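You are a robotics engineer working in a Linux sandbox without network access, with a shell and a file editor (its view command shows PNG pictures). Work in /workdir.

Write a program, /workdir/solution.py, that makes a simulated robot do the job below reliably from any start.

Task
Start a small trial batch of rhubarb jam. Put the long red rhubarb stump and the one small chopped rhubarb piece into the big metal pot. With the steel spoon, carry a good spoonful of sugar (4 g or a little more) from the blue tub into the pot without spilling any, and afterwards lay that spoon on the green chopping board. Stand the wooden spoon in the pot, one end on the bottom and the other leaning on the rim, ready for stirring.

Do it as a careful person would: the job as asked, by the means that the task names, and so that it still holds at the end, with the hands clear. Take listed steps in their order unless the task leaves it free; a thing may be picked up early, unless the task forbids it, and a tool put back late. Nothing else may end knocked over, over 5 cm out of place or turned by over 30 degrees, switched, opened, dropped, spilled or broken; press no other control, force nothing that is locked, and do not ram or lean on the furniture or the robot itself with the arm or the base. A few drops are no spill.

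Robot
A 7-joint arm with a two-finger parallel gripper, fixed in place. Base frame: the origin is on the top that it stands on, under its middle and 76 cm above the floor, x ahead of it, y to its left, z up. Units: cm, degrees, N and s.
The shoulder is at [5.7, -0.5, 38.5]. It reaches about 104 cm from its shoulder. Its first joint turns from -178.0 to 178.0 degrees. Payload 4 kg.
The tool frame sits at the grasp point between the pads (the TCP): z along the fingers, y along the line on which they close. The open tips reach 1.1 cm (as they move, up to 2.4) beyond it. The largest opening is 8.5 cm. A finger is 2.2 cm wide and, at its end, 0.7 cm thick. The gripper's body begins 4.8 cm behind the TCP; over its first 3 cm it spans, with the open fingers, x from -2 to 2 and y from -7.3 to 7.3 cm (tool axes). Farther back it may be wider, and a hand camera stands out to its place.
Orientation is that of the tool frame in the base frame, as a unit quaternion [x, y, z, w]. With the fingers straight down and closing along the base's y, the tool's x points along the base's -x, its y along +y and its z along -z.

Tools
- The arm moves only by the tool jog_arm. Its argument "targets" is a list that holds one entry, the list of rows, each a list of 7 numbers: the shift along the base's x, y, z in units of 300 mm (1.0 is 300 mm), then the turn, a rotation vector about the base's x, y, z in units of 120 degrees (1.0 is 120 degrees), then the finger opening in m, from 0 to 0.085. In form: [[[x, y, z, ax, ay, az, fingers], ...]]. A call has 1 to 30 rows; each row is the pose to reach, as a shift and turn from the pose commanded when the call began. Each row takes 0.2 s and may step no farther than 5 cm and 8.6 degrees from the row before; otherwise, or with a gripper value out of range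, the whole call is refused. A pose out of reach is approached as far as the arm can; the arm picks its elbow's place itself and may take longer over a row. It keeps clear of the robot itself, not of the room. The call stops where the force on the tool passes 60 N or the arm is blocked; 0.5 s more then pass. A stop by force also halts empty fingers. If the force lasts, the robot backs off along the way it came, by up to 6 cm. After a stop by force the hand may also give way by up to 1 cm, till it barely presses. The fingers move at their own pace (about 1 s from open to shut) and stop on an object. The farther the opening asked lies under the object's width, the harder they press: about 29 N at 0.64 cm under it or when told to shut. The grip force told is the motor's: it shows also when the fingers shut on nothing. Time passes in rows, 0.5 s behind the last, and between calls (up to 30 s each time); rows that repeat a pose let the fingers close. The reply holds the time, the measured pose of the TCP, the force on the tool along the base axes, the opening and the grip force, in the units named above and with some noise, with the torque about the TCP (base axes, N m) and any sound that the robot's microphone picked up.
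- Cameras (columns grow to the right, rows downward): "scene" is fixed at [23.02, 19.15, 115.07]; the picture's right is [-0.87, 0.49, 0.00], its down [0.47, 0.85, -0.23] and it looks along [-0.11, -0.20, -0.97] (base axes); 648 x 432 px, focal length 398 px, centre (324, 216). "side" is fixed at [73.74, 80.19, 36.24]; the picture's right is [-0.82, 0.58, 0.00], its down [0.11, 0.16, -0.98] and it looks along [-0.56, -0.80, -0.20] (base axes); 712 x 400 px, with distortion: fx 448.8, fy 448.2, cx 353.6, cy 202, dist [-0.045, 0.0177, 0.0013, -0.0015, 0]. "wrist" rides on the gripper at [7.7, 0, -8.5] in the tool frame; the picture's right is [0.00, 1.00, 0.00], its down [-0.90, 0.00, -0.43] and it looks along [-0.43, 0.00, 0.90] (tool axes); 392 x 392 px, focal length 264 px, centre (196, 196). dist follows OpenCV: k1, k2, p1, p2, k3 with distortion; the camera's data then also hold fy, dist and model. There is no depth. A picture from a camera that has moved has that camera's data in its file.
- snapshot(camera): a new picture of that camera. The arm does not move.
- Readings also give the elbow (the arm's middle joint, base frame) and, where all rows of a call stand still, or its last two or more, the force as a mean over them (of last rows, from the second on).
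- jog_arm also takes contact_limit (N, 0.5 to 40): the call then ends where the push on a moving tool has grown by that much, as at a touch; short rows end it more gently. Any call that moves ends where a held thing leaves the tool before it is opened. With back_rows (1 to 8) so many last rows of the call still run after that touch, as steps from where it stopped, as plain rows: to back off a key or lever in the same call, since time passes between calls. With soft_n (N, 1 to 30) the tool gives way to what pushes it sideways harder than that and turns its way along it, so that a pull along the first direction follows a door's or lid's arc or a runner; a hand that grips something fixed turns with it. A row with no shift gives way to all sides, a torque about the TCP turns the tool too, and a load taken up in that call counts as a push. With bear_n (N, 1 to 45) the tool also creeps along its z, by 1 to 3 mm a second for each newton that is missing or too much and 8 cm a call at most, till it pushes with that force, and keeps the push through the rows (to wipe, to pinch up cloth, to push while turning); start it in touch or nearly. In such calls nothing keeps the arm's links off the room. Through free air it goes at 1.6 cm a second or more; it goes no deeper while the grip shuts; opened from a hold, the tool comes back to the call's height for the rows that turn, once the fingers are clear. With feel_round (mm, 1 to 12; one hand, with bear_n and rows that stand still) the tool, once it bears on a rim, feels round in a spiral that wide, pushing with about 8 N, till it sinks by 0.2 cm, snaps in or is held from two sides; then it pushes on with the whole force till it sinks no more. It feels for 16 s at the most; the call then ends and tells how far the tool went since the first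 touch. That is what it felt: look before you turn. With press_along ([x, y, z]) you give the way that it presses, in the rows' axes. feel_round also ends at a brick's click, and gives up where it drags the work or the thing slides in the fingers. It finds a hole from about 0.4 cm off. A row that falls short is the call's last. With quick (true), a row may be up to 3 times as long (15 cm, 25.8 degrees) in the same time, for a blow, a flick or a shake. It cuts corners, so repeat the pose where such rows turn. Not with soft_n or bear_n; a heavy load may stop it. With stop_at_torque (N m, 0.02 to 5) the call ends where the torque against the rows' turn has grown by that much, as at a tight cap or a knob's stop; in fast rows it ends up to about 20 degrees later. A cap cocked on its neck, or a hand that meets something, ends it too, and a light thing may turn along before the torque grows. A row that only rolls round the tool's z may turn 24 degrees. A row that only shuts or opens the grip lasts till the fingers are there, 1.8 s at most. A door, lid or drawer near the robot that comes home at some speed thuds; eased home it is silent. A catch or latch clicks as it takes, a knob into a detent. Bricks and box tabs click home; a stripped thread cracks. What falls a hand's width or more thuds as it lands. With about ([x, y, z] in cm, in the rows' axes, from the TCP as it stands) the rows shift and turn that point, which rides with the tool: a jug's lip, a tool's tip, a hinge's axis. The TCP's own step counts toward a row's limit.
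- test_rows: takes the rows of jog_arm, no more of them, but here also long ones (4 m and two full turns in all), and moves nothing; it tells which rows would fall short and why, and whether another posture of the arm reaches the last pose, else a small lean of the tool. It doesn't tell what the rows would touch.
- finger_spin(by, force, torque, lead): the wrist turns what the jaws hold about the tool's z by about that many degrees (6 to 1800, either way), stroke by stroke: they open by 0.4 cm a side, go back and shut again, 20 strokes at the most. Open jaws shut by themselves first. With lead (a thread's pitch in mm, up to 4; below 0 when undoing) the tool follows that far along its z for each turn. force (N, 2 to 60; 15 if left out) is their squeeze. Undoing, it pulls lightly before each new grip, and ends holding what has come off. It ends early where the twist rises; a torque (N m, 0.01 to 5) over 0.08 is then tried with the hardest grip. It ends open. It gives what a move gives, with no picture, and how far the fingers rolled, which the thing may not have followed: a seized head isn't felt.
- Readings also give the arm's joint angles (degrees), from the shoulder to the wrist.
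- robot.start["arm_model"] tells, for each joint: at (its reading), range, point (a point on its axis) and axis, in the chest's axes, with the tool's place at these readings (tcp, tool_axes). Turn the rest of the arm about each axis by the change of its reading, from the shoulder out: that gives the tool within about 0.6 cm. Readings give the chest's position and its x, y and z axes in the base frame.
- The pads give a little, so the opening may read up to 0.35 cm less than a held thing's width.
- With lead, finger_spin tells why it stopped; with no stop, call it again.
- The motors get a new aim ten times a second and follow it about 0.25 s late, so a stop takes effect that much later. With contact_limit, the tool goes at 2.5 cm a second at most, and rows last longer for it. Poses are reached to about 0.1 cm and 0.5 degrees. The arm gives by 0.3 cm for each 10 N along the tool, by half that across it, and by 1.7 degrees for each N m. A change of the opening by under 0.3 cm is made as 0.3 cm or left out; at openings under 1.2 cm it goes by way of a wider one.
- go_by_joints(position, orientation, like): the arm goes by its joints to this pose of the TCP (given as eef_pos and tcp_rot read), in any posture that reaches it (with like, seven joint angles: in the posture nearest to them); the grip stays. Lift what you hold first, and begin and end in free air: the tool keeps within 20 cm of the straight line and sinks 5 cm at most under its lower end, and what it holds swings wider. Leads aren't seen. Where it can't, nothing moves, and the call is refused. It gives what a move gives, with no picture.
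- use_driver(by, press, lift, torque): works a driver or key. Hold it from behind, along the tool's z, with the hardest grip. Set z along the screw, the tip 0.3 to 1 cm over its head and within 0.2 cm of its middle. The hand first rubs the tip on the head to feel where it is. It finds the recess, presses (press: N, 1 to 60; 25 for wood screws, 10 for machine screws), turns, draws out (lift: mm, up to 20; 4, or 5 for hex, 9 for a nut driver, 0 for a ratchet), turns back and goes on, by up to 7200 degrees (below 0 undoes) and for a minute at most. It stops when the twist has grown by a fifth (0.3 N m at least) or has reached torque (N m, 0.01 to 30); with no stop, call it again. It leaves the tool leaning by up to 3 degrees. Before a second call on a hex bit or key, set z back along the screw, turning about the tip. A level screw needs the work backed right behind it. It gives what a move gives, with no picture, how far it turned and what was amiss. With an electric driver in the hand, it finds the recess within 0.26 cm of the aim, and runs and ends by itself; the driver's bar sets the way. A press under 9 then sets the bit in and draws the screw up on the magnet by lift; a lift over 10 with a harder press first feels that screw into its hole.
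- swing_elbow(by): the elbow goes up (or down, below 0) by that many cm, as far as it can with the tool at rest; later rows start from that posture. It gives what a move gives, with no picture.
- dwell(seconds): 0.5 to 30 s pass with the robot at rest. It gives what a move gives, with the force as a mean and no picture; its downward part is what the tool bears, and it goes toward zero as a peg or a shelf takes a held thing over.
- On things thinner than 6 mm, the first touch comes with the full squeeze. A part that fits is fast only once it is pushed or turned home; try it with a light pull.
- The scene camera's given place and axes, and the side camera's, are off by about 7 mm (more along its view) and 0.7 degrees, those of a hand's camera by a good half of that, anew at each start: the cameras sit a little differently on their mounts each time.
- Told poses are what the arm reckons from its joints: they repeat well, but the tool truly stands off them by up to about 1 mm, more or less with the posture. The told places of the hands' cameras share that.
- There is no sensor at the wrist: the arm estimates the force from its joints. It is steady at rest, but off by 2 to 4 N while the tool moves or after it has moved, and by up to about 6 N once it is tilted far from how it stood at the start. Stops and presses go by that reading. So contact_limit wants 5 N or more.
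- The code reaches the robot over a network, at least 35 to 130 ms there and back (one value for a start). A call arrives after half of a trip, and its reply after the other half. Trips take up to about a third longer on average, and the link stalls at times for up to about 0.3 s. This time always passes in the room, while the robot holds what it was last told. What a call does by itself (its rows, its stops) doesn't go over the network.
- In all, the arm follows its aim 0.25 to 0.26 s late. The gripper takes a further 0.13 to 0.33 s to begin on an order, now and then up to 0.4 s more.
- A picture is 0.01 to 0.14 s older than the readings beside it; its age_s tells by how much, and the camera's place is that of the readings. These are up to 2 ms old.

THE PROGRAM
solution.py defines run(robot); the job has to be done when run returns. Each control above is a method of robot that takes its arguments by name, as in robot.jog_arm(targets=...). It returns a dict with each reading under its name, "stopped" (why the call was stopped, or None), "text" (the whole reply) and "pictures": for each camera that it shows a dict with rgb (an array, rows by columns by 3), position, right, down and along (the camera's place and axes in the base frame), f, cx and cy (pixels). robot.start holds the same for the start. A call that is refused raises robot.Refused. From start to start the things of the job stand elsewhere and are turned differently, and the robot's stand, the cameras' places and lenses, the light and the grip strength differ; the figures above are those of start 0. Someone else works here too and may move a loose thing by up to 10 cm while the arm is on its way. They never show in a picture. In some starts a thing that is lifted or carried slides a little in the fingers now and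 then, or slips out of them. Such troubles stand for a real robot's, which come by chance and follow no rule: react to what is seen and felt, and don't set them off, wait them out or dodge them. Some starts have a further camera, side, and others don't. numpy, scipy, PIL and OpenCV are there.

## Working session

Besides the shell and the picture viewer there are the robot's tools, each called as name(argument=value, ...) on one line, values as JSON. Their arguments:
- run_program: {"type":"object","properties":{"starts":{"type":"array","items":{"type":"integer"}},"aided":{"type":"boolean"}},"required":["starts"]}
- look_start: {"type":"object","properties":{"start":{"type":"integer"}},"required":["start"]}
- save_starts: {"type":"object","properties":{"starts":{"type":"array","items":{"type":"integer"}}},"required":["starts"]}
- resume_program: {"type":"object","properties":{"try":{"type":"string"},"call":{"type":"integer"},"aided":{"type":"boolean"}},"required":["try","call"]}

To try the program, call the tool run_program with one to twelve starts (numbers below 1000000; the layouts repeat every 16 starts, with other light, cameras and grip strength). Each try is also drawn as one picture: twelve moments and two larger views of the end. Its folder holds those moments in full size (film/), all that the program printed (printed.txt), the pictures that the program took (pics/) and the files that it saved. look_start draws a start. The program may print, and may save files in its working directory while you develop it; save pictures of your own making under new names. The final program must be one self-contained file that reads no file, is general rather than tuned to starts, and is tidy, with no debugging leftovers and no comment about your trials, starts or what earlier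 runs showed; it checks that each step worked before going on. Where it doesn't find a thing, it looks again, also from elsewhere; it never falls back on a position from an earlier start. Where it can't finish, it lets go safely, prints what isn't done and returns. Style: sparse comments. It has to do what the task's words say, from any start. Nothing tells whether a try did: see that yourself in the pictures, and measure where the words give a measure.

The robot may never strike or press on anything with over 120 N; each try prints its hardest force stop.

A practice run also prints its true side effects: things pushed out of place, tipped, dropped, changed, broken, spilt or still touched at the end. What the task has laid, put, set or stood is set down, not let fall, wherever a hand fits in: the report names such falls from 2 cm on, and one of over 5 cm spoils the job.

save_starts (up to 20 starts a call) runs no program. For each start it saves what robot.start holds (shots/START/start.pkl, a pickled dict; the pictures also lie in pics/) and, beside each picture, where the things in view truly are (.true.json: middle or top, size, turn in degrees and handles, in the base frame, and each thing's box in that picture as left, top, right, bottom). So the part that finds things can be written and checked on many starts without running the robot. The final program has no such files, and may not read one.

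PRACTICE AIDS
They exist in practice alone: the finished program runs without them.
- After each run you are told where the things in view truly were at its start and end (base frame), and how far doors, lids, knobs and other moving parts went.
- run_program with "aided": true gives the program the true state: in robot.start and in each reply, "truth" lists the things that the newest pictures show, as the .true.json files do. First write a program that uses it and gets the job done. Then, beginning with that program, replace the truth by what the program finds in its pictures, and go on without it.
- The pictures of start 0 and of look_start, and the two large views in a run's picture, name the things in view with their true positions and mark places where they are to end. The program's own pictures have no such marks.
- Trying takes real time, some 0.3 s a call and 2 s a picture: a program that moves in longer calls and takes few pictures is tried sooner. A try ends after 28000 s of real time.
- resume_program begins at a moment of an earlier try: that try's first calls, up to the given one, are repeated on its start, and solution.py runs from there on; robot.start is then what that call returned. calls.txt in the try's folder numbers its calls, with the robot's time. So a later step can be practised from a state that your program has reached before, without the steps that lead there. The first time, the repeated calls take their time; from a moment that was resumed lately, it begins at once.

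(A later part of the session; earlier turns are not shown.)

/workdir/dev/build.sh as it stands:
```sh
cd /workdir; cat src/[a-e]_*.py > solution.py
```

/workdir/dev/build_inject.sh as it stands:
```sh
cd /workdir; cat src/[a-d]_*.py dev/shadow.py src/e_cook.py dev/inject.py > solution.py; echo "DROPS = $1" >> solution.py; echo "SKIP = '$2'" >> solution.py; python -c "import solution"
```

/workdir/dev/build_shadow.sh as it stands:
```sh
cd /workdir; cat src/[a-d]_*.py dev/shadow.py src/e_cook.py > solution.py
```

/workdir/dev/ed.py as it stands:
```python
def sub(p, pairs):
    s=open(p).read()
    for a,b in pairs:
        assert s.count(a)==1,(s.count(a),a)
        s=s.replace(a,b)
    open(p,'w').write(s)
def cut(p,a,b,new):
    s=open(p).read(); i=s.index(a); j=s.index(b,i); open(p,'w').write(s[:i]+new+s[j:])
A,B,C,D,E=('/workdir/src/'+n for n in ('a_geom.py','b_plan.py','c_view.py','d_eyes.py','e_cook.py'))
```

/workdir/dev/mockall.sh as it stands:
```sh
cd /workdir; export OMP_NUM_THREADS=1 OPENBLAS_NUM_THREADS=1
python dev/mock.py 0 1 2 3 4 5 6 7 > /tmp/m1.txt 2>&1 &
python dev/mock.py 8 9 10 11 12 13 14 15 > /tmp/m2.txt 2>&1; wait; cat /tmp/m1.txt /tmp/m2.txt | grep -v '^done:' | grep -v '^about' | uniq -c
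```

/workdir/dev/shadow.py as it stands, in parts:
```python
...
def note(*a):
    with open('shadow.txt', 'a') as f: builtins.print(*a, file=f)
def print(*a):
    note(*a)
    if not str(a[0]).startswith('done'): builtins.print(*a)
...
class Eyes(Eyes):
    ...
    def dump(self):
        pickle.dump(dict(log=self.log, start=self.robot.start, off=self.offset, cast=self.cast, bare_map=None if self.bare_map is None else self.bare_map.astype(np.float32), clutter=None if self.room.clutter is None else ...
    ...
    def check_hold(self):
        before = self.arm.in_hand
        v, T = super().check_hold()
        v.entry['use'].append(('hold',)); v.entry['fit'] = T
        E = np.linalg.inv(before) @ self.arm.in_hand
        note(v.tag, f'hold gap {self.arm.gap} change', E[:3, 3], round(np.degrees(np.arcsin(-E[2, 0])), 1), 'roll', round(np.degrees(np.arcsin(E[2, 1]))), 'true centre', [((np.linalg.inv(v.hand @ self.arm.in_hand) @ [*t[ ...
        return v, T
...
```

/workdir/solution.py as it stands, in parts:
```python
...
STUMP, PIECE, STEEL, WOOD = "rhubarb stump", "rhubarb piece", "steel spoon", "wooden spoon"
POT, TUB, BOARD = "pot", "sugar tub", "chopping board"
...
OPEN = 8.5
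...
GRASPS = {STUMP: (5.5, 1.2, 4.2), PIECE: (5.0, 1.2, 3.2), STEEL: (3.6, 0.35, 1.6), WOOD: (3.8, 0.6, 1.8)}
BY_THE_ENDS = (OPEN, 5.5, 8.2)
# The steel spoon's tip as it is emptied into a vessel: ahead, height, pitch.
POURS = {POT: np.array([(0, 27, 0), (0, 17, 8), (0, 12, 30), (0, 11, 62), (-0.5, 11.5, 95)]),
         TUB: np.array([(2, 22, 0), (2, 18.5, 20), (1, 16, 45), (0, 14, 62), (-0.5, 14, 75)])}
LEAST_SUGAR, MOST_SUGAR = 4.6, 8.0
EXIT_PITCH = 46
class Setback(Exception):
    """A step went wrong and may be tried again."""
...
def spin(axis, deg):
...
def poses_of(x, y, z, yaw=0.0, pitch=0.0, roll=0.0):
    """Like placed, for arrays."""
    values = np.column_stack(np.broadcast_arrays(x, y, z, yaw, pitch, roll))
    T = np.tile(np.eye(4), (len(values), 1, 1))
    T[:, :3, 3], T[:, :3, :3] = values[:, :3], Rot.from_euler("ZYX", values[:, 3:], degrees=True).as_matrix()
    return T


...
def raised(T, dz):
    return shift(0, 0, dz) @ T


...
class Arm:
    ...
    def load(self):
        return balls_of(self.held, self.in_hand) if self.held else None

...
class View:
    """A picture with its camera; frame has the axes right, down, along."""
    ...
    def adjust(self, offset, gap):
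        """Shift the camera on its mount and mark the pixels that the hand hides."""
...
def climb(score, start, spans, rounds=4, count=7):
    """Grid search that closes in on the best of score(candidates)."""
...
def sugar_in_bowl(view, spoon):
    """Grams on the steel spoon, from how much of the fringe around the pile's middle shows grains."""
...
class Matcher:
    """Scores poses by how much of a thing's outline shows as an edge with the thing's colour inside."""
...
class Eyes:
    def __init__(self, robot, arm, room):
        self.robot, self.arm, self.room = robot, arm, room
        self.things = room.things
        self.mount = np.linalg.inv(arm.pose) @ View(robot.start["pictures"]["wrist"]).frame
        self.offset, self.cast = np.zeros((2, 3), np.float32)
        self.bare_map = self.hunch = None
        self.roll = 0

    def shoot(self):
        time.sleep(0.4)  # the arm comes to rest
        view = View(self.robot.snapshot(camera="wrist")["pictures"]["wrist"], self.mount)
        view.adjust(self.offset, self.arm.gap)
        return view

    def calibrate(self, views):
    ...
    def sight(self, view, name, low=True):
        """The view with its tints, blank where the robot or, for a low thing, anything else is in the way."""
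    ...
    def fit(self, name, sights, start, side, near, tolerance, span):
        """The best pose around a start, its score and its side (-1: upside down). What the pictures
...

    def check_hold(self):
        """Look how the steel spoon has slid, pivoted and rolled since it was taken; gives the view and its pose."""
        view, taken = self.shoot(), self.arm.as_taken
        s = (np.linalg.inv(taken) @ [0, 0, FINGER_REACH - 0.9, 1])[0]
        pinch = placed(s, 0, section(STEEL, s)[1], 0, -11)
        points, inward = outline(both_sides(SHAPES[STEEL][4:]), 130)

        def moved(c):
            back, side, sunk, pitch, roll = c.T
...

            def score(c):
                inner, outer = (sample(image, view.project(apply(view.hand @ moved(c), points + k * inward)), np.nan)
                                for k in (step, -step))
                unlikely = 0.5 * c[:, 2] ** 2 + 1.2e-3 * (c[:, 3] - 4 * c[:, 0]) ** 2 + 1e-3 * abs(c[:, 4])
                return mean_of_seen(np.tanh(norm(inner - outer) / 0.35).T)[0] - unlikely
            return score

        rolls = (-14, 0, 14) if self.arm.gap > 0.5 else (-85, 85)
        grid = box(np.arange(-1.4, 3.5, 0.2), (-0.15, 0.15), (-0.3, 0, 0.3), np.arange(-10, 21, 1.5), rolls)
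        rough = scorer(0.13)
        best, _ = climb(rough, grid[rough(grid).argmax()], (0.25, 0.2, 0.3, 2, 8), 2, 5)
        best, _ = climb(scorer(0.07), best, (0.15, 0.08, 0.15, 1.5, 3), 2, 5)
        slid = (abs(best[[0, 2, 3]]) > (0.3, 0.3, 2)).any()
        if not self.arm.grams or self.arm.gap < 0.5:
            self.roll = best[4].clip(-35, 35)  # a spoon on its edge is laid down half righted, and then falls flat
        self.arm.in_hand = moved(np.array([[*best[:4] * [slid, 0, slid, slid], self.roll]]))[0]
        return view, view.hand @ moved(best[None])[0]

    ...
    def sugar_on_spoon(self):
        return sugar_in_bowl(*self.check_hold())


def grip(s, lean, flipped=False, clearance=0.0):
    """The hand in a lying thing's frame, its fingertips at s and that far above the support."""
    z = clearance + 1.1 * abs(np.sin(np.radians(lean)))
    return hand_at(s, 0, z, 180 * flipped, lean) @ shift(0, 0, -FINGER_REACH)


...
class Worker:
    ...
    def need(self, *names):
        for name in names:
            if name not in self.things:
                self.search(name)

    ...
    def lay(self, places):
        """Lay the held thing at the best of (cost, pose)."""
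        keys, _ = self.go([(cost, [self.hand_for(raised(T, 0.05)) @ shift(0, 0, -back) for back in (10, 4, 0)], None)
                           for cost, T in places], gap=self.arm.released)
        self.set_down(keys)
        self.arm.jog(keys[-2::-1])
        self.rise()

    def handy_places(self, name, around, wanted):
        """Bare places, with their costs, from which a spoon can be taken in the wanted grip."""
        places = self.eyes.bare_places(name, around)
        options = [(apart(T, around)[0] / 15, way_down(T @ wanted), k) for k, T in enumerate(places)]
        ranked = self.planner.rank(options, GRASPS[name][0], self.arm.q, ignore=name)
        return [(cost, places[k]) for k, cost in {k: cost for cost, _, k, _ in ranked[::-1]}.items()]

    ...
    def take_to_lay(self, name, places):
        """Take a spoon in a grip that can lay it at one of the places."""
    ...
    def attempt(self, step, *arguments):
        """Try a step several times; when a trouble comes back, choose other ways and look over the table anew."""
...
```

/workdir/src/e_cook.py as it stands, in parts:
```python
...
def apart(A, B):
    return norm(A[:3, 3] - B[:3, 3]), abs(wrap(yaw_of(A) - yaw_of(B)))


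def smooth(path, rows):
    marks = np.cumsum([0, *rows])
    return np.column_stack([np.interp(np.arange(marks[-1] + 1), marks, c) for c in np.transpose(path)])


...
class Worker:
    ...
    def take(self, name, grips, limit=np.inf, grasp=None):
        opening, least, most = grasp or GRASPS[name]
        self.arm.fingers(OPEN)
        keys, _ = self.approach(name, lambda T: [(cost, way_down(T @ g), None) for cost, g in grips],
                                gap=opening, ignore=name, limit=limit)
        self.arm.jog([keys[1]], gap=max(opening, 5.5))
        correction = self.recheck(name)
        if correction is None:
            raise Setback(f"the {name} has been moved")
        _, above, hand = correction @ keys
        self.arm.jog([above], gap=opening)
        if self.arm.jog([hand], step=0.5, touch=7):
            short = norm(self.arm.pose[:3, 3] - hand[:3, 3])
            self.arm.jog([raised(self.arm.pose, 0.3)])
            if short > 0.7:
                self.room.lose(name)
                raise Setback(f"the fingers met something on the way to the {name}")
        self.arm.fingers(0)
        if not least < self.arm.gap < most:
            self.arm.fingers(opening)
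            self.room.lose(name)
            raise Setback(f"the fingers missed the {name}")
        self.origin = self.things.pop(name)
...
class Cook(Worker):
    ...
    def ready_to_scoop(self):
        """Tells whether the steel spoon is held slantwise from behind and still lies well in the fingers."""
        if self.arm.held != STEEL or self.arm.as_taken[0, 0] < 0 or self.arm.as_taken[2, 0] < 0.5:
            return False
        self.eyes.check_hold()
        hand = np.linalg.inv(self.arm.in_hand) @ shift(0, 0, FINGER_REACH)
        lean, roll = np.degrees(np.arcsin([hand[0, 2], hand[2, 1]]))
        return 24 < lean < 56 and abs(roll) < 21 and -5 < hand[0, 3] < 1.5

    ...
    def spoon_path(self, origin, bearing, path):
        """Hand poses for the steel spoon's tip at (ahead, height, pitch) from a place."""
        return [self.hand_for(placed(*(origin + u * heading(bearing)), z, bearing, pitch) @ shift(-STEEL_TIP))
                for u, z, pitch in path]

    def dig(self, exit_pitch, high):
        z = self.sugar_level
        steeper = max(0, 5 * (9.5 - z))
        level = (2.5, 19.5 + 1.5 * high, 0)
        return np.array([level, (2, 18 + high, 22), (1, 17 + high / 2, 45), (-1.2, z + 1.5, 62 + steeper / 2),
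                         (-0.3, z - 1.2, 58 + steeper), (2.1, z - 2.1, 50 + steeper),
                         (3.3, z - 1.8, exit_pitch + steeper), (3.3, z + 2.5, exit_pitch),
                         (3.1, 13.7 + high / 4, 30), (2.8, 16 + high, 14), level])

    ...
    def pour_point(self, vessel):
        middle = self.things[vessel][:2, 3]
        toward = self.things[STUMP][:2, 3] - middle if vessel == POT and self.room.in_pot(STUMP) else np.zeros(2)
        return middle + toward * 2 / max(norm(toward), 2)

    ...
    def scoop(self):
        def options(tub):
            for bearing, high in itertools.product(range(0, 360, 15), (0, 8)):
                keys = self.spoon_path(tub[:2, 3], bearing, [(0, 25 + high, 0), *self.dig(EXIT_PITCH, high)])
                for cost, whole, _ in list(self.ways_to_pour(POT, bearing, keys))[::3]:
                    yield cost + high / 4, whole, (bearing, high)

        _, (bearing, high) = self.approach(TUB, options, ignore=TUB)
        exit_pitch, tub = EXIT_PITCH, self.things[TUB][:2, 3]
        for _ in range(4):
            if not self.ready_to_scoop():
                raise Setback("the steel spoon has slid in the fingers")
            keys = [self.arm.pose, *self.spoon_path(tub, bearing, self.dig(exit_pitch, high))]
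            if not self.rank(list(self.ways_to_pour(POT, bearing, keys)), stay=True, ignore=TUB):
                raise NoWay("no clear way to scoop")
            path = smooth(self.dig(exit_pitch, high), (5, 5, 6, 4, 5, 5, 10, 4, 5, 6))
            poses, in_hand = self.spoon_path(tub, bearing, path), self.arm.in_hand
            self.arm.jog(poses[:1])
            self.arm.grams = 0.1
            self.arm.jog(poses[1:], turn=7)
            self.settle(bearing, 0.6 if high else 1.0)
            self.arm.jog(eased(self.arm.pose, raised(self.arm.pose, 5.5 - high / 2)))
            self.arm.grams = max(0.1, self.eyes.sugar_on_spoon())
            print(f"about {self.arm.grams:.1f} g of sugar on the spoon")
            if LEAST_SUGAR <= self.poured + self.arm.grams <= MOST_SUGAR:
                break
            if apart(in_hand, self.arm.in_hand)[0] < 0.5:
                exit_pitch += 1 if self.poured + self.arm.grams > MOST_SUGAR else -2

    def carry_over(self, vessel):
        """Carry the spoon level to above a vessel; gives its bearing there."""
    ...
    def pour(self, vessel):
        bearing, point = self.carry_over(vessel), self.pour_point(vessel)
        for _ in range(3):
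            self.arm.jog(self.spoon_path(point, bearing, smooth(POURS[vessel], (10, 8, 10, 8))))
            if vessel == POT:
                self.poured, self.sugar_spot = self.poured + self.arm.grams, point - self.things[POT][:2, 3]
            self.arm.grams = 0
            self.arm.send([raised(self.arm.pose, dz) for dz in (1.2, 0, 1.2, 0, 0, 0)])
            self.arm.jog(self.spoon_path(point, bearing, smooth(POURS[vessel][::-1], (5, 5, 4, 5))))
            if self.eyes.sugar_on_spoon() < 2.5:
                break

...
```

```bash
cd /workdir && cp -r src src_v6 && python3 - <<'EOF'
exec(open('dev/ed.py').read())
sub(A,[('''BY_THE_ENDS = (OPEN, 5.5, 8.2)
''','''BY_THE_ENDS = (OPEN, 5.5, 8.2)
ON_EDGE = 0.5  # below this opening the steel spoon has rolled over in the fingers
''')])
sub(D,[('''    def check_hold(self):''','''    def spoon_roll(self, view):
        """The steel spoon can rest on a flank of its bowl; gives its pose and its roll, from a close view."""
        flat = self.things[STEEL]
        matcher = Matcher(STEEL, [self.sight(view, STEEL)], flat, 0.1)

        def poses(c):
            return flat @ poses_of(c[:, 0], c[:, 1], 0, c[:, 2], 0, c[:, 3])

        fits = [climb(lambda c: matcher(poses(c)) - abs(c[:, 3]) / 400, (0, roll / 50, 0, roll), (0.3, 0.4, 3, 0), 3)
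                for roll in (0, -15, 15)]
        best, _ = max(fits, key=lambda fit: fit[1])
        return poses(best[None])[0] if best[3] else flat, best[3]

    def check_hold(self):'''),
('''if self.arm.gap > 0.5 else (-85, 85)''','''if self.arm.gap > ON_EDGE else (-85, 85)'''),
('''or self.arm.gap < 0.5:''','''or self.arm.gap < ON_EDGE:'''),
('''        return sugar_in_bowl(*self.check_hold())''','''        grams = sugar_in_bowl(*self.check_hold())
        return max(0.1, grams) if self.arm.gap > ON_EDGE else 0'''),
('''        self.bare_map = self.hunch = None
''','''        self.bare_map = self.hunch = self.latest = None
'''),
('''        view = View(self.robot.snapshot(camera="wrist")["pictures"]["wrist"], self.mount)
        view.adjust(self.offset, self.arm.gap)
        return view
''','''        self.latest = View(self.robot.snapshot(camera="wrist")["pictures"]["wrist"], self.mount)
        self.latest.adjust(self.offset, self.arm.gap)
        return self.latest
'''),
('''    def spoon_roll(self, view):
        """The steel spoon can rest on a flank of its bowl; gives its pose and its roll, from a close view."""''',
'''    def spoon_roll(self):
        """The steel spoon can rest on a flank of its bowl; gives its pose and its roll in the latest, close view."""'''),
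('''[self.sight(view, STEEL)], flat''','''[self.sight(self.latest, STEEL)], flat'''),
])
sub(E,[('''        _, above, hand = correction @ keys
''','''        _, above, hand = correction @ keys
        if name == STEEL:  # pinched across its corners, the flat handle would roll over
            grasp = np.linalg.inv(self.things[name]) @ [above, hand]
            self.things[name], roll = self.eyes.spoon_roll()
            above, hand = raised(self.things[name], abs(roll) / 75) @ spin(0, -roll / 3) @ grasp
'''),
('abs(roll) < 21','abs(roll) < 12'),
('''    def dig(self, exit_pitch, high):
        z = self.sugar_level
''','''    def dig(self, high, exit_pitch=EXIT_PITCH, deeper=0.0):
        z = self.sugar_level - deeper
'''),
('*self.dig(EXIT_PITCH, high)])','*self.dig(high)])'),
('''        exit_pitch, tub = EXIT_PITCH, self.things[TUB][:2, 3]
''','''        exit_pitch, deeper, tub = EXIT_PITCH + self.poured, 0.0, self.things[TUB][:2, 3]
'''),
('''            keys = [self.arm.pose, *self.spoon_path(tub, bearing, self.dig(exit_pitch, high))]
''','''            way = self.dig(high, exit_pitch, deeper)
            keys = [self.arm.pose, *self.spoon_path(tub, bearing, way)]
'''),
('''            path = smooth(self.dig(exit_pitch, high), (5, 5, 6, 4, 5, 5, 10, 4, 5, 6))
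            poses, in_hand = self.spoon_path(tub, bearing, path), self.arm.in_hand
''','''            poses = self.spoon_path(tub, bearing, smooth(way, (5, 5, 6, 4, 5, 5, 10, 4, 5, 6)))
'''),
('''max(0.1, self.eyes.sugar_on_spoon())''','''self.eyes.sugar_on_spoon()'''),
('''            if LEAST_SUGAR <= self.poured + self.arm.grams <= MOST_SUGAR:
                break
            if apart(in_hand, self.arm.in_hand)[0] < 0.5:
                exit_pitch += 1 if self.poured + self.arm.grams > MOST_SUGAR else -2
''','''            if self.poured + self.arm.grams < LEAST_SUGAR:
                deeper += 0.35
            elif self.poured + self.arm.grams > MOST_SUGAR:
                exit_pitch += 1.5
            else:
                break
'''),
('''        bearing, point = self.carry_over(vessel), self.pour_point(vessel)
''','''        bearing, point = self.carry_over(vessel), self.pour_point(vessel)
        if self.arm.gap < ON_EDGE:
            self.arm.grams = 0
            raise Setback("the steel spoon has rolled over and lost its sugar")
'''),
])
EOF
grep -n "grasp" src/e_cook.py | head; python3 -c "
import json; w=json.load(open('/workdir/dev/weights.json')); print(w)" | cut -c1-1500; grep -n "^PITCH" runs/04*/solution.py | sed 's/_start[0-9]*//' | sort -u
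```

```text
182:    def take(self, name, grips, limit=np.inf, grasp=None):
183:        opening, least, most = grasp or GRASPS[name]
193:            grasp = np.linalg.inv(self.things[name]) @ [above, hand]
195:            above, hand = raised(self.things[name], abs(roll) / 75) @ spin(0, -roll / 3) @ grasp
358:                return self.take(name, ends, grasp=BY_THE_ENDS)
{'038_start75': 3, '038_start108': 8, '038_start71': 5, '038_start73': 4, '038_start67': 4, '038_start81': 5, '038_start82': 3, '038_start83': 4, '038_start85': 7, '038_start86': 4, '038_start87': 7, '038_start88': 7, '046_start117': 8, '046_start118': 6, '046_start119': 5, '046_start120': 8, '046_start121': 6, '046_start122': 6, '046_start124': 7, '046_start125': 8, '046_start126': 8, '046_start127': 6, '046_start128': 4, '046_start132': 5, '047_start133': 5, '047_start134': 5, '047_start135': 7, '047_start136': 5, '047_start137': 5, '047_start138': 6, '047_start139': 5, '047_start140': 5, '047_start141': 7, '047_start142': 5, '047_start143': 7, '047_start148': 4, '048_start149': 4, '048_start150': 3.25, '048_start151': 1.2, '048_start152': 4, '048_start153': 2, '048_start154': 3.25, '048_start156': 4, '048_start157': 2.75, '048_start158': 2.75, '048_start160': 2, '048_start164': 2, '048_start172': 3.25}
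runs/047/solution.py:1675:PITCH = 46
runs/048/solution.py:1675:PITCH = 52
```

```bash
cd /workdir && python3 - <<'EOF'
exec(open('dev/ed.py').read())
sub(E,[('''            grasp = np.linalg.inv(self.things[name]) @ [above, hand]
''','''            local = np.linalg.inv(self.things[name]) @ [above, hand]
'''),('@ spin(0, -roll / 3) @ grasp','@ spin(0, -roll / 3) @ local'),('EXIT_PITCH + self.poured, 0.0','EXIT_PITCH + 1.5 * self.poured, 0.0')])
sub('dev/shadow.py',[('''    def check_hold(self):''','''    def spoon_roll(self):
        T, roll = super().spoon_roll(); note('         lying roll', roll, 'true tilt', [t['tilt'] for t in self.latest.truth if t['name'] == 'spoon'])
        return T, roll
    def check_hold(self):'''),
('''note(v.tag, f'hold gap {self.arm.gap} change',''','''note(v.tag, f'hold gap {self.arm.gap} residual {np.degrees(np.arcsin(np.linalg.inv(self.arm.in_hand)[2, 1])):.0f} change',''')])
EOF
cat > dev/rolled_test.py <<'EOF'


class Cook(Cook):
    def pour(self, vessel):
        self.carry_over(POT); g = self.eyes.sugar_on_spoon(); print(f'over the pot {g:.1f}')
        self.poured, self.arm.grams = 5, 0


def run(robot):
    rng = np.random.default_rng(int(abs(np.asarray(robot.start['pictures']['wrist']['rgb'], float).sum())) % 100000)
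    c = Cook(robot); c.attempt(c.survey)
    def roll_it():
        c.need(STEEL); g = grip(-1.3, 40, 0, 0.15)
        if not c.arm.held: c.take_to_lay(STEEL, c.handy_places(STEEL, c.things[STEEL], g))
        r = rng.choice([-21, 21])
        c.lay([(cost, raised(T, 0.35) @ spin(0, r)) for cost, T in c.handy_places(STEEL, c.origin, g)])
        c.things[STEEL] = c.things[STEEL] @ spin(0, -r); note('LAID ROLLED', r)
    c.attempt(roll_it); c.attempt(c.add_sugar); c.eyes.dump()
EOF
sh dev/build.sh && awk 'length>120' solution.py; sh dev/mockall.sh
```

```text
      1 == start 0 [-4.  26.6] -90
      1 Traceback (most recent call last):
      1   File "/workdir/dev/mock.py", line 60, in <module>
      1     run(r); print('calls',r.calls,'sim s',round(r.t),'cpu',round(time.time()-t,1),'worst clearance',r.worst,'slack',r.slack)
      1     ~~~^^^
      1   File "/workdir/src/e_cook.py", line 602, in run
      1     if not cook.attempt(*step):
      1            ~~~~~~~~~~~~^^^^^^^
      1   File "/workdir/src/e_cook.py", line 333, in attempt
      1     step(*arguments)
      1     ~~~~^^^^^^^^^^^^
      1   File "/workdir/src/e_cook.py", line 503, in add_sugar
      1     self.fetch_spoon()
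      1     ~~~~~~~~~~~~~~~~^^
      1   File "/workdir/src/e_cook.py", line 403, in fetch_spoon
      1     self.take_to_lay(STEEL, self.handy_places(STEEL, self.things[STEEL], scooping[0][1]))
      1     ~~~~~~~~~~~~~~~~^^^^^^^^^^^^^^^^^^^^^^^^^^^^^^^^^^^^^^^^^^^^^^^^^^^^^^^^^^^^^^^^^^^^^
      1   File "/workdir/src/e_cook.py", line 299, in take_to_lay
      1     self.take(name, grips)
      1     ~~~~~~~~~^^^^^^^^^^^^^
      1   File "/workdir/src/e_cook.py", line 194, in take
      1     self.things[name], roll = self.eyes.spoon_roll()
      1                               ~~~~~~~~~~~~~~~~~~~~^^
      1   File "/workdir/src/d_eyes.py", line 283, in spoon_roll
      1     matcher = Matcher(STEEL, [self.sight(self.latest, STEEL)], flat, 0.1)
      1                               ~~~~~~~~~~^^^^^^^^^^^^^^^^^^^^
      1   File "/workdir/src/d_eyes.py", line 120, in sight
      1     hidden = (view.usable == 0) | view.covered_by(box((-9.8, 11.7), (-13.3, 21.9), (6.7, 10.1)))
      1               ^^^^^^^^^^^
      1 AttributeError: 'NoneType' object has no attribute 'usable'
      1 == start 8 [ 1.6 35.3] 106
      1 Traceback (most recent call last):
      1   File "/workdir/dev/mock.py", line 60, in <module>
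      1     run(r); print('calls',r.calls,'sim s',round(r.t),'cpu',round(time.time()-t,1),'worst clearance',r.worst,'slack',r.slack)
      1     ~~~^^^
      1   File "/workdir/src/e_cook.py", line 602, in run
      1     if not cook.attempt(*step):
      1            ~~~~~~~~~~~~^^^^^^^
      1   File "/workdir/src/e_cook.py", line 333, in attempt
      1     step(*arguments)
      1     ~~~~^^^^^^^^^^^^
      1   File "/workdir/src/e_cook.py", line 503, in add_sugar
      1     self.fetch_spoon()
      1     ~~~~~~~~~~~~~~~~^^
      1   File "/workdir/src/e_cook.py", line 403, in fetch_spoon
      1     self.take_to_lay(STEEL, self.handy_places(STEEL, self.things[STEEL], scooping[0][1]))
      1     ~~~~~~~~~~~~~~~~^^^^^^^^^^^^^^^^^^^^^^^^^^^^^^^^^^^^^^^^^^^^^^^^^^^^^^^^^^^^^^^^^^^^^
      1   File "/workdir/src/e_cook.py", line 299, in take_to_lay
      1     self.take(name, grips)
      1     ~~~~~~~~~^^^^^^^^^^^^^
      1   File "/workdir/src/e_cook.py", line 194, in take
      1     self.things[name], roll = self.eyes.spoon_roll()
      1                               ~~~~~~~~~~~~~~~~~~~~^^
      1   File "/workdir/src/d_eyes.py", line 283, in spoon_roll
      1     matcher = Matcher(STEEL, [self.sight(self.latest, STEEL)], flat, 0.1)
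      1                               ~~~~~~~~~~^^^^^^^^^^^^^^^^^^^^
      1   File "/workdir/src/d_eyes.py", line 120, in sight
      1     hidden = (view.usable == 0) | view.covered_by(box((-9.8, 11.7), (-13.3, 21.9), (6.7, 10.1)))
      1               ^^^^^^^^^^^
      1 AttributeError: 'NoneType' object has no attribute 'usable'
```

```bash
cd /workdir && grep -n "def check_hold" dev/mock.py && sed -i 's/^\( *\)def check_hold(\(self\|s\))/\1def spoon_roll(\2): return \2.things[STEEL], 0\n&/' dev/mock.py && grep -n "spoon_roll" dev/mock.py && sh dev/mockall.sh && sh dev/build_shadow.sh && cat dev/rolled_test.py >> solution.py && python3 -c "import solution"
```

```text
54:    def check_hold(s): pass
54:    def spoon_roll(s): return s.things[STEEL], 0
      1 == start 0 [-4.  26.6] -90
      1 calls 127 sim s 344 cpu 8.7 worst clearance (1.1, 121) slack (15, 0, [-29.0, 23.0, -67.0, 68.0, 22.0, 102.0, 148.0])
      1 == start 1 [ 5.4 27.1] 72
      1 calls 125 sim s 325 cpu 7.7 worst clearance (1.1, 119) slack (9, 96, [-80.0, 19.0, -40.0, 143.0, 6.0, 21.0, 81.0])
      1 == start 2 [ 5.  32.2] -132
      1 calls 129 sim s 344 cpu 7.5 worst clearance (1.5, 54) slack (10, 123, [-64.0, 47.0, -63.0, 88.0, 3.0, 107.0, 130.0])
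      1 == start 3 [ 6.2 27.6] -83
      1 calls 127 sim s 348 cpu 7.5 worst clearance (1.5, 53) slack (10, 121, [-64.0, 47.0, -63.0, 88.0, 3.0, 107.0, 130.0])
      1 == start 4 [22.9  1.4] -175
      1 calls 106 sim s 302 cpu 5.8 worst clearance (1.5, 92) slack (14, 25, [26.0, -23.0, 4.0, 86.0, 26.0, 103.0, -54.0])
      1 == start 5 [10.9 34.5] 80
      1 calls 127 sim s 339 cpu 7.7 worst clearance (1.5, 53) slack (10, 121, [-64.0, 47.0, -63.0, 88.0, 3.0, 107.0, 130.0])
      1 == start 6 [13.7 27.6] -90
      1 calls 128 sim s 354 cpu 7.9 worst clearance (1.5, 55) slack (7, 0, [113.0, -32.0, 70.0, 68.0, 42.0, 110.0, 155.0])
      1 == start 7 [-4.9 36.8] -160
      1 calls 128 sim s 336 cpu 9.3 worst clearance (1.5, 53) slack (10, 122, [-64.0, 47.0, -63.0, 88.0, 3.0, 107.0, 130.0])
      1 == start 8 [ 1.6 35.3] 106
      1 calls 127 sim s 339 cpu 7.6 worst clearance (1.5, 53) slack (10, 121, [-64.0, 47.0, -63.0, 88.0, 3.0, 107.0, 130.0])
      1 == start 9 [ 1.9 38.2] -11
      1 calls 126 sim s 340 cpu 7.6 worst clearance (1.5, 53) slack (10, 120, [-64.0, 47.0, -63.0, 88.0, 3.0, 107.0, 130.0])
      1 == start 10 [ 6.2 27.3] 128
      1 calls 125 sim s 333 cpu 7.2 worst clearance (1.1, 119) slack (9, 91, [-54.0, 18.0, 9.0, 143.0, -34.0, 23.0, -56.0])
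      1 == start 11 [ 5.3 28.3] -37
      1 calls 129 sim s 341 cpu 9.8 worst clearance (1.5, 53) slack (10, 123, [-64.0, 47.0, -63.0, 88.0, 3.0, 107.0, 130.0])
      1 == start 12 [ 9.1 33.7] 163
      1 calls 110 sim s 297 cpu 4.7 worst clearance (1.1, 104) slack (9, 81, [-80.0, 19.0, -40.0, 143.0, 6.0, 21.0, 81.0])
      1 == start 13 [ 7.7 35.7] -128
      1 calls 126 sim s 330 cpu 7.8 worst clearance (1.1, 120) slack (9, 97, [-80.0, 19.0, -40.0, 143.0, 6.0, 21.0, 81.0])
      1 == start 14 [ 5.  39.7] 176
      1 calls 126 sim s 340 cpu 7.5 worst clearance (1.5, 53) slack (10, 120, [-64.0, 47.0, -63.0, 88.0, 3.0, 107.0, 130.0])
      1 == start 15 [ 4.  31.1] -33
      1 calls 129 sim s 349 cpu 8.0 worst clearance (1.1, 123) slack (14, 25, [26.0, -23.0, 4.0, 86.0, 26.0, 103.0, -54.0])
```

run_program(starts=[201,202,203,204,205,206,207,208,209,210,211,212], aided=true)

```text
start 201: the program ran to its end; ended at 249 s after 113 calls; force stops 0; side effects: spilled 6 ml or g; spilled 6 ml, and the words allow no drop; dessert spoon is still touched; something was spilt; picture: runs/053_start201/film.png
truly, at the start (base frame, cm): rhubarb stump middle [40.0, 23.3, 1.7], turned -76.0 degrees; stock pot middle [33.0, -9.0, 8.0], turned -45.0 degrees; rhubarb piece middle [32.2, 29.3, 1.6], turned -55.0 degrees; spoon middle [1.9, 38.2, 0.9], turned -11.0 degrees; sugar tub middle [18.0, -25.0, 7.3], turned -90.0 degrees; chopping board middle [32.6, 32.9, 0.4], turned -89.0 degrees; wooden spoon middle [32.0, 13.0, 0.8], turned 0.0 degrees; pot top [33.0, -9.0, 0.5], turned -45.0 degrees
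truly, at the end (base frame, cm): rhubarb stump middle [40.0, 23.3, 1.7], turned -76.0 degrees; stock pot middle [33.0, -9.0, 8.0], turned -45.0 degrees; rhubarb piece middle [32.2, 29.3, 1.6], turned -55.0 degrees; spoon middle [39.8, -2.2, 26.6], turned -135.0 degrees; sugar tub middle [18.0, -25.0, 7.3], turned -90.0 degrees; chopping board middle [32.6, 32.9, 0.4], turned -89.0 degrees; wooden spoon middle [32.0, 13.0, 0.8], turned 0.0 degrees; pot top [33.0, -9.0, 0.5], turned -45.0 degrees
truly, parts that move: shutter button slides from 0 (shut) to 2 (open) mm: -0 at the start, -0 to -0 on the way, -0 at the end; bucket handle turns from 0 (shut) to 251 (open) degrees: -0 at the start, -0 to -0 on the way, -0 at the end
setback: the steel spoon has been moved
about 6.1 g of sugar on the spoon
over the pot 6.0

start 202: the program ran to its end; ended at 200 s after 103 calls; force stops 0; side effects: spilled 7 ml or g; spilled 7 ml, and the words allow no drop; dessert spoon is still touched; something was spilt; picture: runs/053_start202/film.png
truly, at the start (base frame, cm): rhubarb stump middle [40.0, 28.3, 1.7], turned -76.0 degrees; stock pot middle [33.0, -4.0, 8.0], turned -45.0 degrees; rhubarb piece middle [32.2, 34.3, 1.6], turned -55.0 degrees; spoon middle [6.2, 27.3, 0.9], turned 128.0 degrees; sugar tub middle [18.0, -20.0, 7.3], turned -90.0 degrees; chopping board middle [32.6, 37.9, 0.4], turned -89.0 degrees; wooden spoon middle [32.0, 18.0, 0.8], turned 0.0 degrees; pot top [33.0, -4.0, 0.5], turned -45.0 degrees
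truly, at the end (base frame, cm): rhubarb stump middle [40.0, 28.3, 1.7], turned -76.0 degrees; stock pot middle [33.0, -4.0, 8.0], turned -45.0 degrees; rhubarb piece middle [32.2, 34.3, 1.6], turned -55.0 degrees; spoon middle [30.5, -13.2, 26.7], turned 75.0 degrees; sugar tub middle [18.0, -20.0, 7.3], turned -90.0 degrees; chopping board middle [32.6, 37.9, 0.4], turned -89.0 degrees; wooden spoon middle [32.0, 18.0, 0.8], turned 0.0 degrees; pot top [33.0, -4.0, 0.5], turned -45.0 degrees
truly, parts that move: shutter button slides from 0 (shut) to 2 (open) mm: -0 at the start, -0 to -0 on the way, -0 at the end; bucket handle turns from 0 (shut) to 251 (open) degrees: -0 at the start, -0 to -0 on the way, -0 at the end
about 6.8 g of sugar on the spoon
over the pot 3.9

start 203: the program ran to its end; ended at 245 s after 125 calls; force stops 0; side effects: spilled 5 ml or g; spilled 5 ml, and the words allow no drop; dessert spoon is still touched; something was spilt; picture: runs/053_start203/film.png
truly, at the start (base frame, cm): rhubarb stump middle [40.0, 23.3, 1.7], turned -76.0 degrees; stock pot middle [33.0, -9.0, 8.0], turned -45.0 degrees; rhubarb piece middle [32.2, 29.3, 1.6], turned -55.0 degrees; spoon middle [5.3, 28.3, 0.9], turned -37.0 degrees; sugar tub middle [18.0, -25.0, 7.3], turned -90.0 degrees; chopping board middle [32.6, 32.9, 0.4], turned -89.0 degrees; wooden spoon middle [32.0, 13.0, 0.8], turned 0.0 degrees; pot top [33.0, -9.0, 0.5], turned -45.0 degrees; rhubarb stalk middle [29.8, 58.7, 20.2], turned -89.0 degrees; rhubarb stalk middle [22.1, 62.8, 26.8], turned -81.0 degrees; rhubarb stalk middle [20.4, 60.2, 19.9], turned -140.0 degrees; rhubarb stalk middle [31.3, 67.0, 24.1], turned -28.0 degrees; rhubarb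 stalk middle [32.3, 66.1, 20.7], turned -71.0 degrees; rhubarb stalk middle [23.9, 58.9, 14.2], turned -85.0 degrees; rhubarb stalk middle [26.2, 67.6, 23.6], turned -17.0 degrees; rhubarb stalk middle [27.3, 63.6, 14.1], turned -122.0 degrees
truly, at the end (base frame, cm): rhubarb stump middle [40.0, 23.3, 1.7], turned -76.0 degrees; stock pot middle [33.0, -9.0, 8.0], turned -45.0 degrees; rhubarb piece middle [32.2, 29.3, 1.6], turned -55.0 degrees; spoon middle [26.4, -15.5, 26.7], turned 45.0 degrees; sugar tub middle [18.0, -25.0, 7.3], turned -90.0 degrees; chopping board middle [32.6, 32.9, 0.4], turned -89.0 degrees; wooden spoon middle [32.0, 13.0, 0.8], turned 0.0 degrees; pot top [33.0, -9.0, 0.5], turned -45.0 degrees
truly, parts that move: bucket handle turns from 0 (shut) to 251 (open) degrees: -0 at the start, -0 to -0 on the way, -0 at the end
about 5.0 g of sugar on the spoon
over the pot 5.1

start 204: the program ran to its end; ended at 204 s after 100 calls; force stops 0; side effects: spilled 6 ml or g; spilled 6 ml, and the words allow no drop; dessert spoon is still touched; something was spilt; picture: runs/053_start204/film.png
truly, at the start (base frame, cm): rhubarb stump middle [40.0, 28.3, 1.7], turned -76.0 degrees; stock pot middle [33.0, -4.0, 8.0], turned -45.0 degrees; rhubarb piece middle [32.2, 34.3, 1.6], turned -55.0 degrees; spoon middle [9.1, 33.7, 0.9], turned 163.0 degrees; sugar tub middle [18.0, -20.0, 7.3], turned -90.0 degrees; chopping board middle [32.6, 37.9, 0.4], turned -89.0 degrees; wooden spoon middle [32.0, 18.0, 0.8], turned 0.0 degrees; pot top [33.0, -4.0, 0.5], turned -45.0 degrees
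truly, at the end (base frame, cm): rhubarb stump middle [40.0, 28.3, 1.7], turned -76.0 degrees; stock pot middle [33.0, -4.0, 8.0], turned -45.0 degrees; rhubarb piece middle [32.2, 34.3, 1.6], turned -55.0 degrees; spoon middle [35.2, 5.4, 26.7], turned -105.0 degrees; sugar tub middle [18.0, -20.0, 7.3], turned -90.0 degrees; chopping board middle [32.6, 37.9, 0.4], turned -89.0 degrees; wooden spoon middle [32.0, 18.0, 0.8], turned 0.0 degrees; pot top [33.0, -4.0, 0.5], turned -45.0 degrees
truly, parts that move: shutter button slides from 0 (shut) to 2 (open) mm: -0 at the start, -0 to -0 on the way, -0 at the end
about 7.0 g of sugar on the spoon
over the pot 6.6

start 205: the program ran to its end; ended at 214 s after 101 calls; force stops 0; side effects: spilled 5 ml or g; spilled 5 ml, and the words allow no drop; dessert spoon is still touched; something was spilt; picture: runs/053_start205/film.png
truly, at the start (base frame, cm): rhubarb stump middle [40.0, 28.3, 1.7], turned -76.0 degrees; stock pot middle [33.0, -4.0, 8.0], turned -45.0 degrees; rhubarb piece middle [32.2, 34.3, 1.6], turned -55.0 degrees; spoon middle [7.7, 35.7, 0.9], turned -128.0 degrees; sugar tub middle [18.0, -20.0, 7.3], turned -90.0 degrees; chopping board middle [32.6, 37.9, 0.4], turned -89.0 degrees; wooden spoon middle [32.0, 18.0, 0.8], turned 0.0 degrees; pot top [33.0, -4.0, 0.5], turned -45.0 degrees
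truly, at the end (base frame, cm): rhubarb stump middle [40.0, 28.3, 1.7], turned -76.0 degrees; stock pot middle [33.0, -4.0, 8.0], turned -45.0 degrees; rhubarb piece middle [32.2, 34.3, 1.6], turned -55.0 degrees; spoon middle [37.9, 4.4, 26.7], turned -121.0 degrees; sugar tub middle [18.0, -20.0, 7.3], turned -90.0 degrees; chopping board middle [32.6, 37.9, 0.4], turned -89.0 degrees; wooden spoon middle [32.0, 18.0, 0.8], turned 0.0 degrees; pot top [33.0, -4.0, 0.5], turned -45.0 degrees
truly, parts that move: bucket handle turns from 0 (shut) to 251 (open) degrees: -0 at the start, -0 to -0 on the way, -0 at the end; shutter button slides from 0 (shut) to 2 (open) mm: -0 at the start, -0 to -0 on the way, -0 at the end
about 5.0 g of sugar on the spoon
over the pot 5.0

start 206: the program ran to its end; ended at 241 s after 130 calls; force stops 0; side effects: spilled 7 ml or g; spilled 7 ml, and the words allow no drop; dessert spoon is still touched; something was spilt; picture: runs/053_start206/film.png
truly, at the start (base frame, cm): rhubarb stump middle [40.0, 23.3, 1.7], turned -76.0 degrees; stock pot middle [33.0, -9.0, 8.0], turned -45.0 degrees; rhubarb piece middle [32.2, 29.3, 1.6], turned -55.0 degrees; spoon middle [5.0, 39.7, 0.9], turned 176.0 degrees; sugar tub middle [18.0, -25.0, 7.3], turned -90.0 degrees; chopping board middle [32.6, 32.9, 0.4], turned -89.0 degrees; wooden spoon middle [32.0, 13.0, 0.8], turned 0.0 degrees; pot top [33.0, -9.0, 0.5], turned -45.0 degrees
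truly, at the end (base frame, cm): rhubarb stump middle [40.0, 23.3, 1.7], turned -76.0 degrees; stock pot middle [33.0, -9.0, 8.0], turned -45.0 degrees; rhubarb piece middle [32.2, 29.3, 1.6], turned -55.0 degrees; spoon middle [28.4, -17.1, 26.7], turned 60.0 degrees; sugar tub middle [18.0, -25.0, 7.3], turned -90.0 degrees; chopping board middle [32.6, 32.9, 0.4], turned -89.0 degrees; wooden spoon middle [32.0, 13.0, 0.8], turned 0.0 degrees; pot top [33.0, -9.0, 0.5], turned -45.0 degrees
truly, parts that move: shutter button slides from 0 (shut) to 2 (open) mm: -0 at the start, -0 to -0 on the way, -0 at the end; bucket handle turns from 0 (shut) to 251 (open) degrees: -0 at the start, -0 to -0 on the way, -0 at the end
setback: the steel spoon has been moved
about 7.2 g of sugar on the spoon
over the pot 7.3

start 207: the program ran to its end; ended at 275 s after 144 calls; force stops 0; side effects: spilled 6 ml or g; spilled 6 ml, and the words allow no drop; dessert spoon is still touched; something was spilt; picture: runs/053_start207/film.png
truly, at the start (base frame, cm): rhubarb stump middle [40.0, 18.3, 1.7], turned -76.0 degrees; stock pot middle [33.0, -14.0, 8.0], turned -45.0 degrees; rhubarb piece middle [32.2, 24.3, 1.6], turned -55.0 degrees; spoon middle [4.0, 31.1, 0.9], turned -33.0 degrees; sugar tub middle [18.0, -30.0, 7.3], turned -90.0 degrees; chopping board middle [32.6, 27.9, 0.4], turned -89.0 degrees; wooden spoon middle [32.0, 8.0, 0.8], turned 0.0 degrees; pot top [33.0, -14.0, 0.5], turned -45.0 degrees
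truly, at the end (base frame, cm): rhubarb stump middle [40.0, 18.3, 1.7], turned -76.0 degrees; stock pot middle [33.0, -14.0, 8.0], turned -45.0 degrees; rhubarb piece middle [32.2, 24.3, 1.6], turned -55.0 degrees; spoon middle [26.5, -21.0, 26.7], turned 45.0 degrees; sugar tub middle [18.0, -30.0, 7.3], turned -90.0 degrees; chopping board middle [32.6, 27.9, 0.4], turned -89.0 degrees; wooden spoon middle [32.0, 8.0, 0.8], turned 0.0 degrees; pot top [33.0, -14.0, 0.5], turned -45.0 degrees
truly, parts that move: shutter button slides from 0 (shut) to 2 (open) mm: -0 at the start, -0 to -0 on the way, -0 at the end; bucket handle turns from 0 (shut) to 251 (open) degrees: -0 at the start, -0 to -0 on the way, -0 at the end
setback: the steel spoon slipped out of the fingers
setback: the steel spoon has been moved
about 5.5 g of sugar on the spoon
over the pot 5.3

start 208: the program ran to its end; ended at 224 s after 121 calls; force stops 0; side effects: spilled 7 ml or g; spilled 7 ml, and the words allow no drop; dessert spoon is still touched; something was spilt; picture: runs/053_start208/film.png
truly, at the start (base frame, cm): rhubarb stump middle [40.0, 18.3, 1.7], turned -76.0 degrees; stock pot middle [33.0, -14.0, 8.0], turned -45.0 degrees; rhubarb piece middle [32.2, 24.3, 1.6], turned -55.0 degrees; spoon middle [-4.0, 26.6, 0.9], turned -90.0 degrees; sugar tub middle [18.0, -30.0, 7.3], turned -90.0 degrees; chopping board middle [32.6, 27.9, 0.4], turned -89.0 degrees; wooden spoon middle [32.0, 8.0, 0.8], turned 0.0 degrees; pot top [33.0, -14.0, 0.5], turned -45.0 degrees
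truly, at the end (base frame, cm): rhubarb stump middle [40.0, 18.3, 1.7], turned -76.0 degrees; stock pot middle [33.0, -14.0, 8.0], turned -45.0 degrees; rhubarb piece middle [32.2, 24.3, 1.6], turned -55.0 degrees; spoon middle [26.1, -20.6, 26.6], turned 46.0 degrees; sugar tub middle [18.0, -30.0, 7.3], turned -90.0 degrees; chopping board middle [32.6, 27.9, 0.4], turned -89.0 degrees; wooden spoon middle [32.0, 8.0, 0.8], turned 0.0 degrees; pot top [33.0, -14.0, 0.5], turned -45.0 degrees
truly, parts that move: shutter button slides from 0 (shut) to 2 (open) mm: -0 at the start, -0 to -0 on the way, -0 at the end; bucket handle turns from 0 (shut) to 251 (open) degrees: -0 at the start, -0 to -0 on the way, -0 at the end
about 6.2 g of sugar on the spoon
over the pot 6.7

start 209: the program ran to its end; ended at 240 s after 121 calls; force stops 0; side effects: spilled 7 ml or g; spilled 7 ml, and the words allow no drop; dessert spoon is still touched; something was spilt; picture: runs/053_start209/film.png
truly, at the start (base frame, cm): rhubarb stump middle [40.0, 28.3, 1.7], turned -76.0 degrees; stock pot middle [33.0, -4.0, 8.0], turned -45.0 degrees; rhubarb piece middle [32.2, 34.3, 1.6], turned -55.0 degrees; spoon middle [5.4, 27.1, 0.9], turned 71.0 degrees; sugar tub middle [18.0, -20.0, 7.3], turned -90.0 degrees; chopping board middle [32.6, 37.9, 0.4], turned -89.0 degrees; wooden spoon middle [32.0, 18.0, 0.8], turned 0.0 degrees; pot top [33.0, -4.0, 0.5], turned -45.0 degrees; rhubarb stalk middle [22.1, 67.8, 26.8], turned -81.0 degrees; rhubarb stalk middle [29.8, 63.7, 20.2], turned -89.0 degrees; rhubarb stalk middle [20.4, 65.2, 19.9], turned -140.0 degrees
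truly, at the end (base frame, cm): rhubarb stump middle [40.0, 28.3, 1.7], turned -76.0 degrees; stock pot middle [33.0, -4.0, 8.0], turned -45.0 degrees; rhubarb piece middle [32.2, 34.3, 1.6], turned -55.0 degrees; spoon middle [35.5, 5.2, 26.8], turned -105.0 degrees; sugar tub middle [18.0, -20.0, 7.3], turned -90.0 degrees; chopping board middle [32.6, 37.9, 0.4], turned -89.0 degrees; wooden spoon middle [32.0, 18.0, 0.8], turned 0.0 degrees; pot top [33.0, -4.0, 0.5], turned -45.0 degrees
truly, parts that move: shutter button slides from 0 (shut) to 2 (open) mm: -0 at the start, -0 to -0 on the way, -0 at the end; bucket handle turns from 0 (shut) to 251 (open) degrees: -0 at the start, -0 to -0 on the way, -0 at the end
setback: the steel spoon slipped out of the fingers
about 7.0 g of sugar on the spoon
over the pot 5.7

start 210: the program ran to its end; ended at 231 s after 118 calls; force stops 0; side effects: spilled 6 ml or g; spilled 6 ml, and the words allow no drop; dessert spoon is still touched; something was spilt; picture: runs/053_start210/film.png
truly, at the start (base frame, cm): rhubarb stump middle [40.0, 23.3, 1.7], turned -76.0 degrees; stock pot middle [33.0, -9.0, 8.0], turned -45.0 degrees; rhubarb piece middle [32.2, 29.3, 1.6], turned -55.0 degrees; spoon middle [5.0, 32.2, 0.9], turned -132.0 degrees; sugar tub middle [18.0, -25.0, 7.3], turned -90.0 degrees; chopping board middle [32.6, 32.9, 0.4], turned -89.0 degrees; wooden spoon middle [32.0, 13.0, 0.8], turned 0.0 degrees; pot top [33.0, -9.0, 0.5], turned -45.0 degrees
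truly, at the end (base frame, cm): rhubarb stump middle [40.0, 23.3, 1.7], turned -76.0 degrees; stock pot middle [33.0, -9.0, 8.0], turned -45.0 degrees; rhubarb piece middle [32.2, 29.3, 1.6], turned -55.0 degrees; spoon middle [26.2, -15.5, 26.6], turned 45.0 degrees; sugar tub middle [18.0, -25.0, 7.3], turned -90.0 degrees; chopping board middle [32.6, 32.9, 0.4], turned -89.0 degrees; wooden spoon middle [32.0, 13.0, 0.8], turned 0.0 degrees; pot top [33.0, -9.0, 0.5], turned -45.0 degrees
truly, parts that move: shutter button slides from 0 (shut) to 2 (open) mm: -0 at the start, -0 to -0 on the way, -0 at the end; bucket handle turns from 0 (shut) to 251 (open) degrees: -0 at the start, -0 to -0 on the way, -0 at the end
setback: the steel spoon slipped out of the fingers
about 5.3 g of sugar on the spoon
over the pot 5.4

start 211: the program ran to its end; ended at 402 s after 181 calls; force stops 0; side effects: spilled 7 ml or g; spilled 7 ml, and the words allow no drop; dessert spoon is still touched; something was spilt; picture: runs/053_start211/film.png
truly, at the start (base frame, cm): rhubarb stump middle [40.0, 23.3, 1.7], turned -76.0 degrees; stock pot middle [33.0, -9.0, 8.0], turned -45.0 degrees; rhubarb piece middle [32.2, 29.3, 1.6], turned -55.0 degrees; spoon middle [6.2, 27.6, 0.9], turned -83.0 degrees; sugar tub middle [18.0, -25.0, 7.3], turned -90.0 degrees; chopping board middle [32.6, 32.9, 0.4], turned -89.0 degrees; wooden spoon middle [32.0, 13.0, 0.8], turned 0.0 degrees; pot top [33.0, -9.0, 0.5], turned -45.0 degrees; rhubarb stalk middle [22.0, 62.8, 26.8], turned -81.0 degrees; rhubarb stalk middle [29.8, 58.7, 20.2], turned -89.0 degrees; rhubarb stalk middle [20.4, 60.2, 19.9], turned -140.0 degrees; rhubarb stalk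 middle [31.3, 67.0, 24.1], turned -28.0 degrees; rhubarb stalk middle [26.1, 67.6, 23.6], turned -17.0 degrees; rhubarb stalk middle [23.9, 58.9, 14.2], turned -85.0 degrees; rhubarb stalk middle [17.3, 64.8, 19.9], turned 171.0 degrees; rhubarb stalk middle [32.3, 66.1, 20.7], turned -71.0 degrees
truly, at the end (base frame, cm): rhubarb stump middle [40.0, 23.3, 1.7], turned -76.0 degrees; stock pot middle [33.0, -9.0, 8.0], turned -45.0 degrees; rhubarb piece middle [32.2, 29.3, 1.6], turned -55.0 degrees; spoon middle [26.3, -15.9, 26.5], turned 45.0 degrees; sugar tub middle [18.0, -25.0, 7.3], turned -90.0 degrees; chopping board middle [32.6, 32.9, 0.4], turned -89.0 degrees; wooden spoon middle [32.0, 13.0, 0.8], turned 0.0 degrees; pot top [33.0, -9.0, 0.5], turned -45.0 degrees
truly, parts that move: bucket handle turns from 0 (shut) to 251 (open) degrees: -0 at the start, -0 to -0 on the way, -0 at the end; shutter button slides from 0 (shut) to 2 (open) mm: -0 at the start, -0 to -0 on the way, -0 at the end
setback: the steel spoon slipped out of the fingers
setback: the steel spoon slipped out of the fingers
setback: the steel spoon slipped out of the fingers
about 6.7 g of sugar on the spoon
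over the pot 6.2

start 212: the program ran to its end; ended at 202 s after 111 calls; force stops 0; side effects: spilled 7 ml or g; spilled 7 ml, and the words allow no drop; dessert spoon is still touched; something was spilt; picture: runs/053_start212/film.png
truly, at the start (base frame, cm): rhubarb stump middle [16.7, 40.0, 1.7], turned 14.0 degrees; stock pot middle [49.0, 33.0, 8.0], turned 45.0 degrees; rhubarb piece middle [10.7, 32.2, 1.6], turned 35.0 degrees; spoon middle [22.9, 1.4, 0.9], turned -175.0 degrees; sugar tub middle [65.0, 18.0, 7.3], turned 0.0 degrees; chopping board middle [7.1, 32.6, 0.4], turned 1.0 degrees; wooden spoon middle [27.0, 32.0, 0.8], turned 90.0 degrees; pot top [49.0, 33.0, 0.5], turned 45.0 degrees
truly, at the end (base frame, cm): rhubarb stump middle [16.7, 40.0, 1.7], turned 14.0 degrees; stock pot middle [49.0, 33.0, 8.0], turned 45.0 degrees; rhubarb piece middle [10.7, 32.2, 1.6], turned 35.0 degrees; spoon middle [42.7, 39.4, 26.7], turned -45.0 degrees; sugar tub middle [65.0, 18.0, 7.3], turned 0.0 degrees; chopping board middle [7.1, 32.6, 0.4], turned 1.0 degrees; wooden spoon middle [27.0, 32.0, 0.8], turned 90.0 degrees; pot top [49.0, 33.0, 0.5], turned 45.0 degrees
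truly, parts that move: shutter button slides from 0 (shut) to 2 (open) mm: -0 at the start, -0 to -0 on the way, -0 at the end
setback: the steel spoon slipped out of the fingers
about 7.0 g of sugar on the spoon
over the pot 6.6
```

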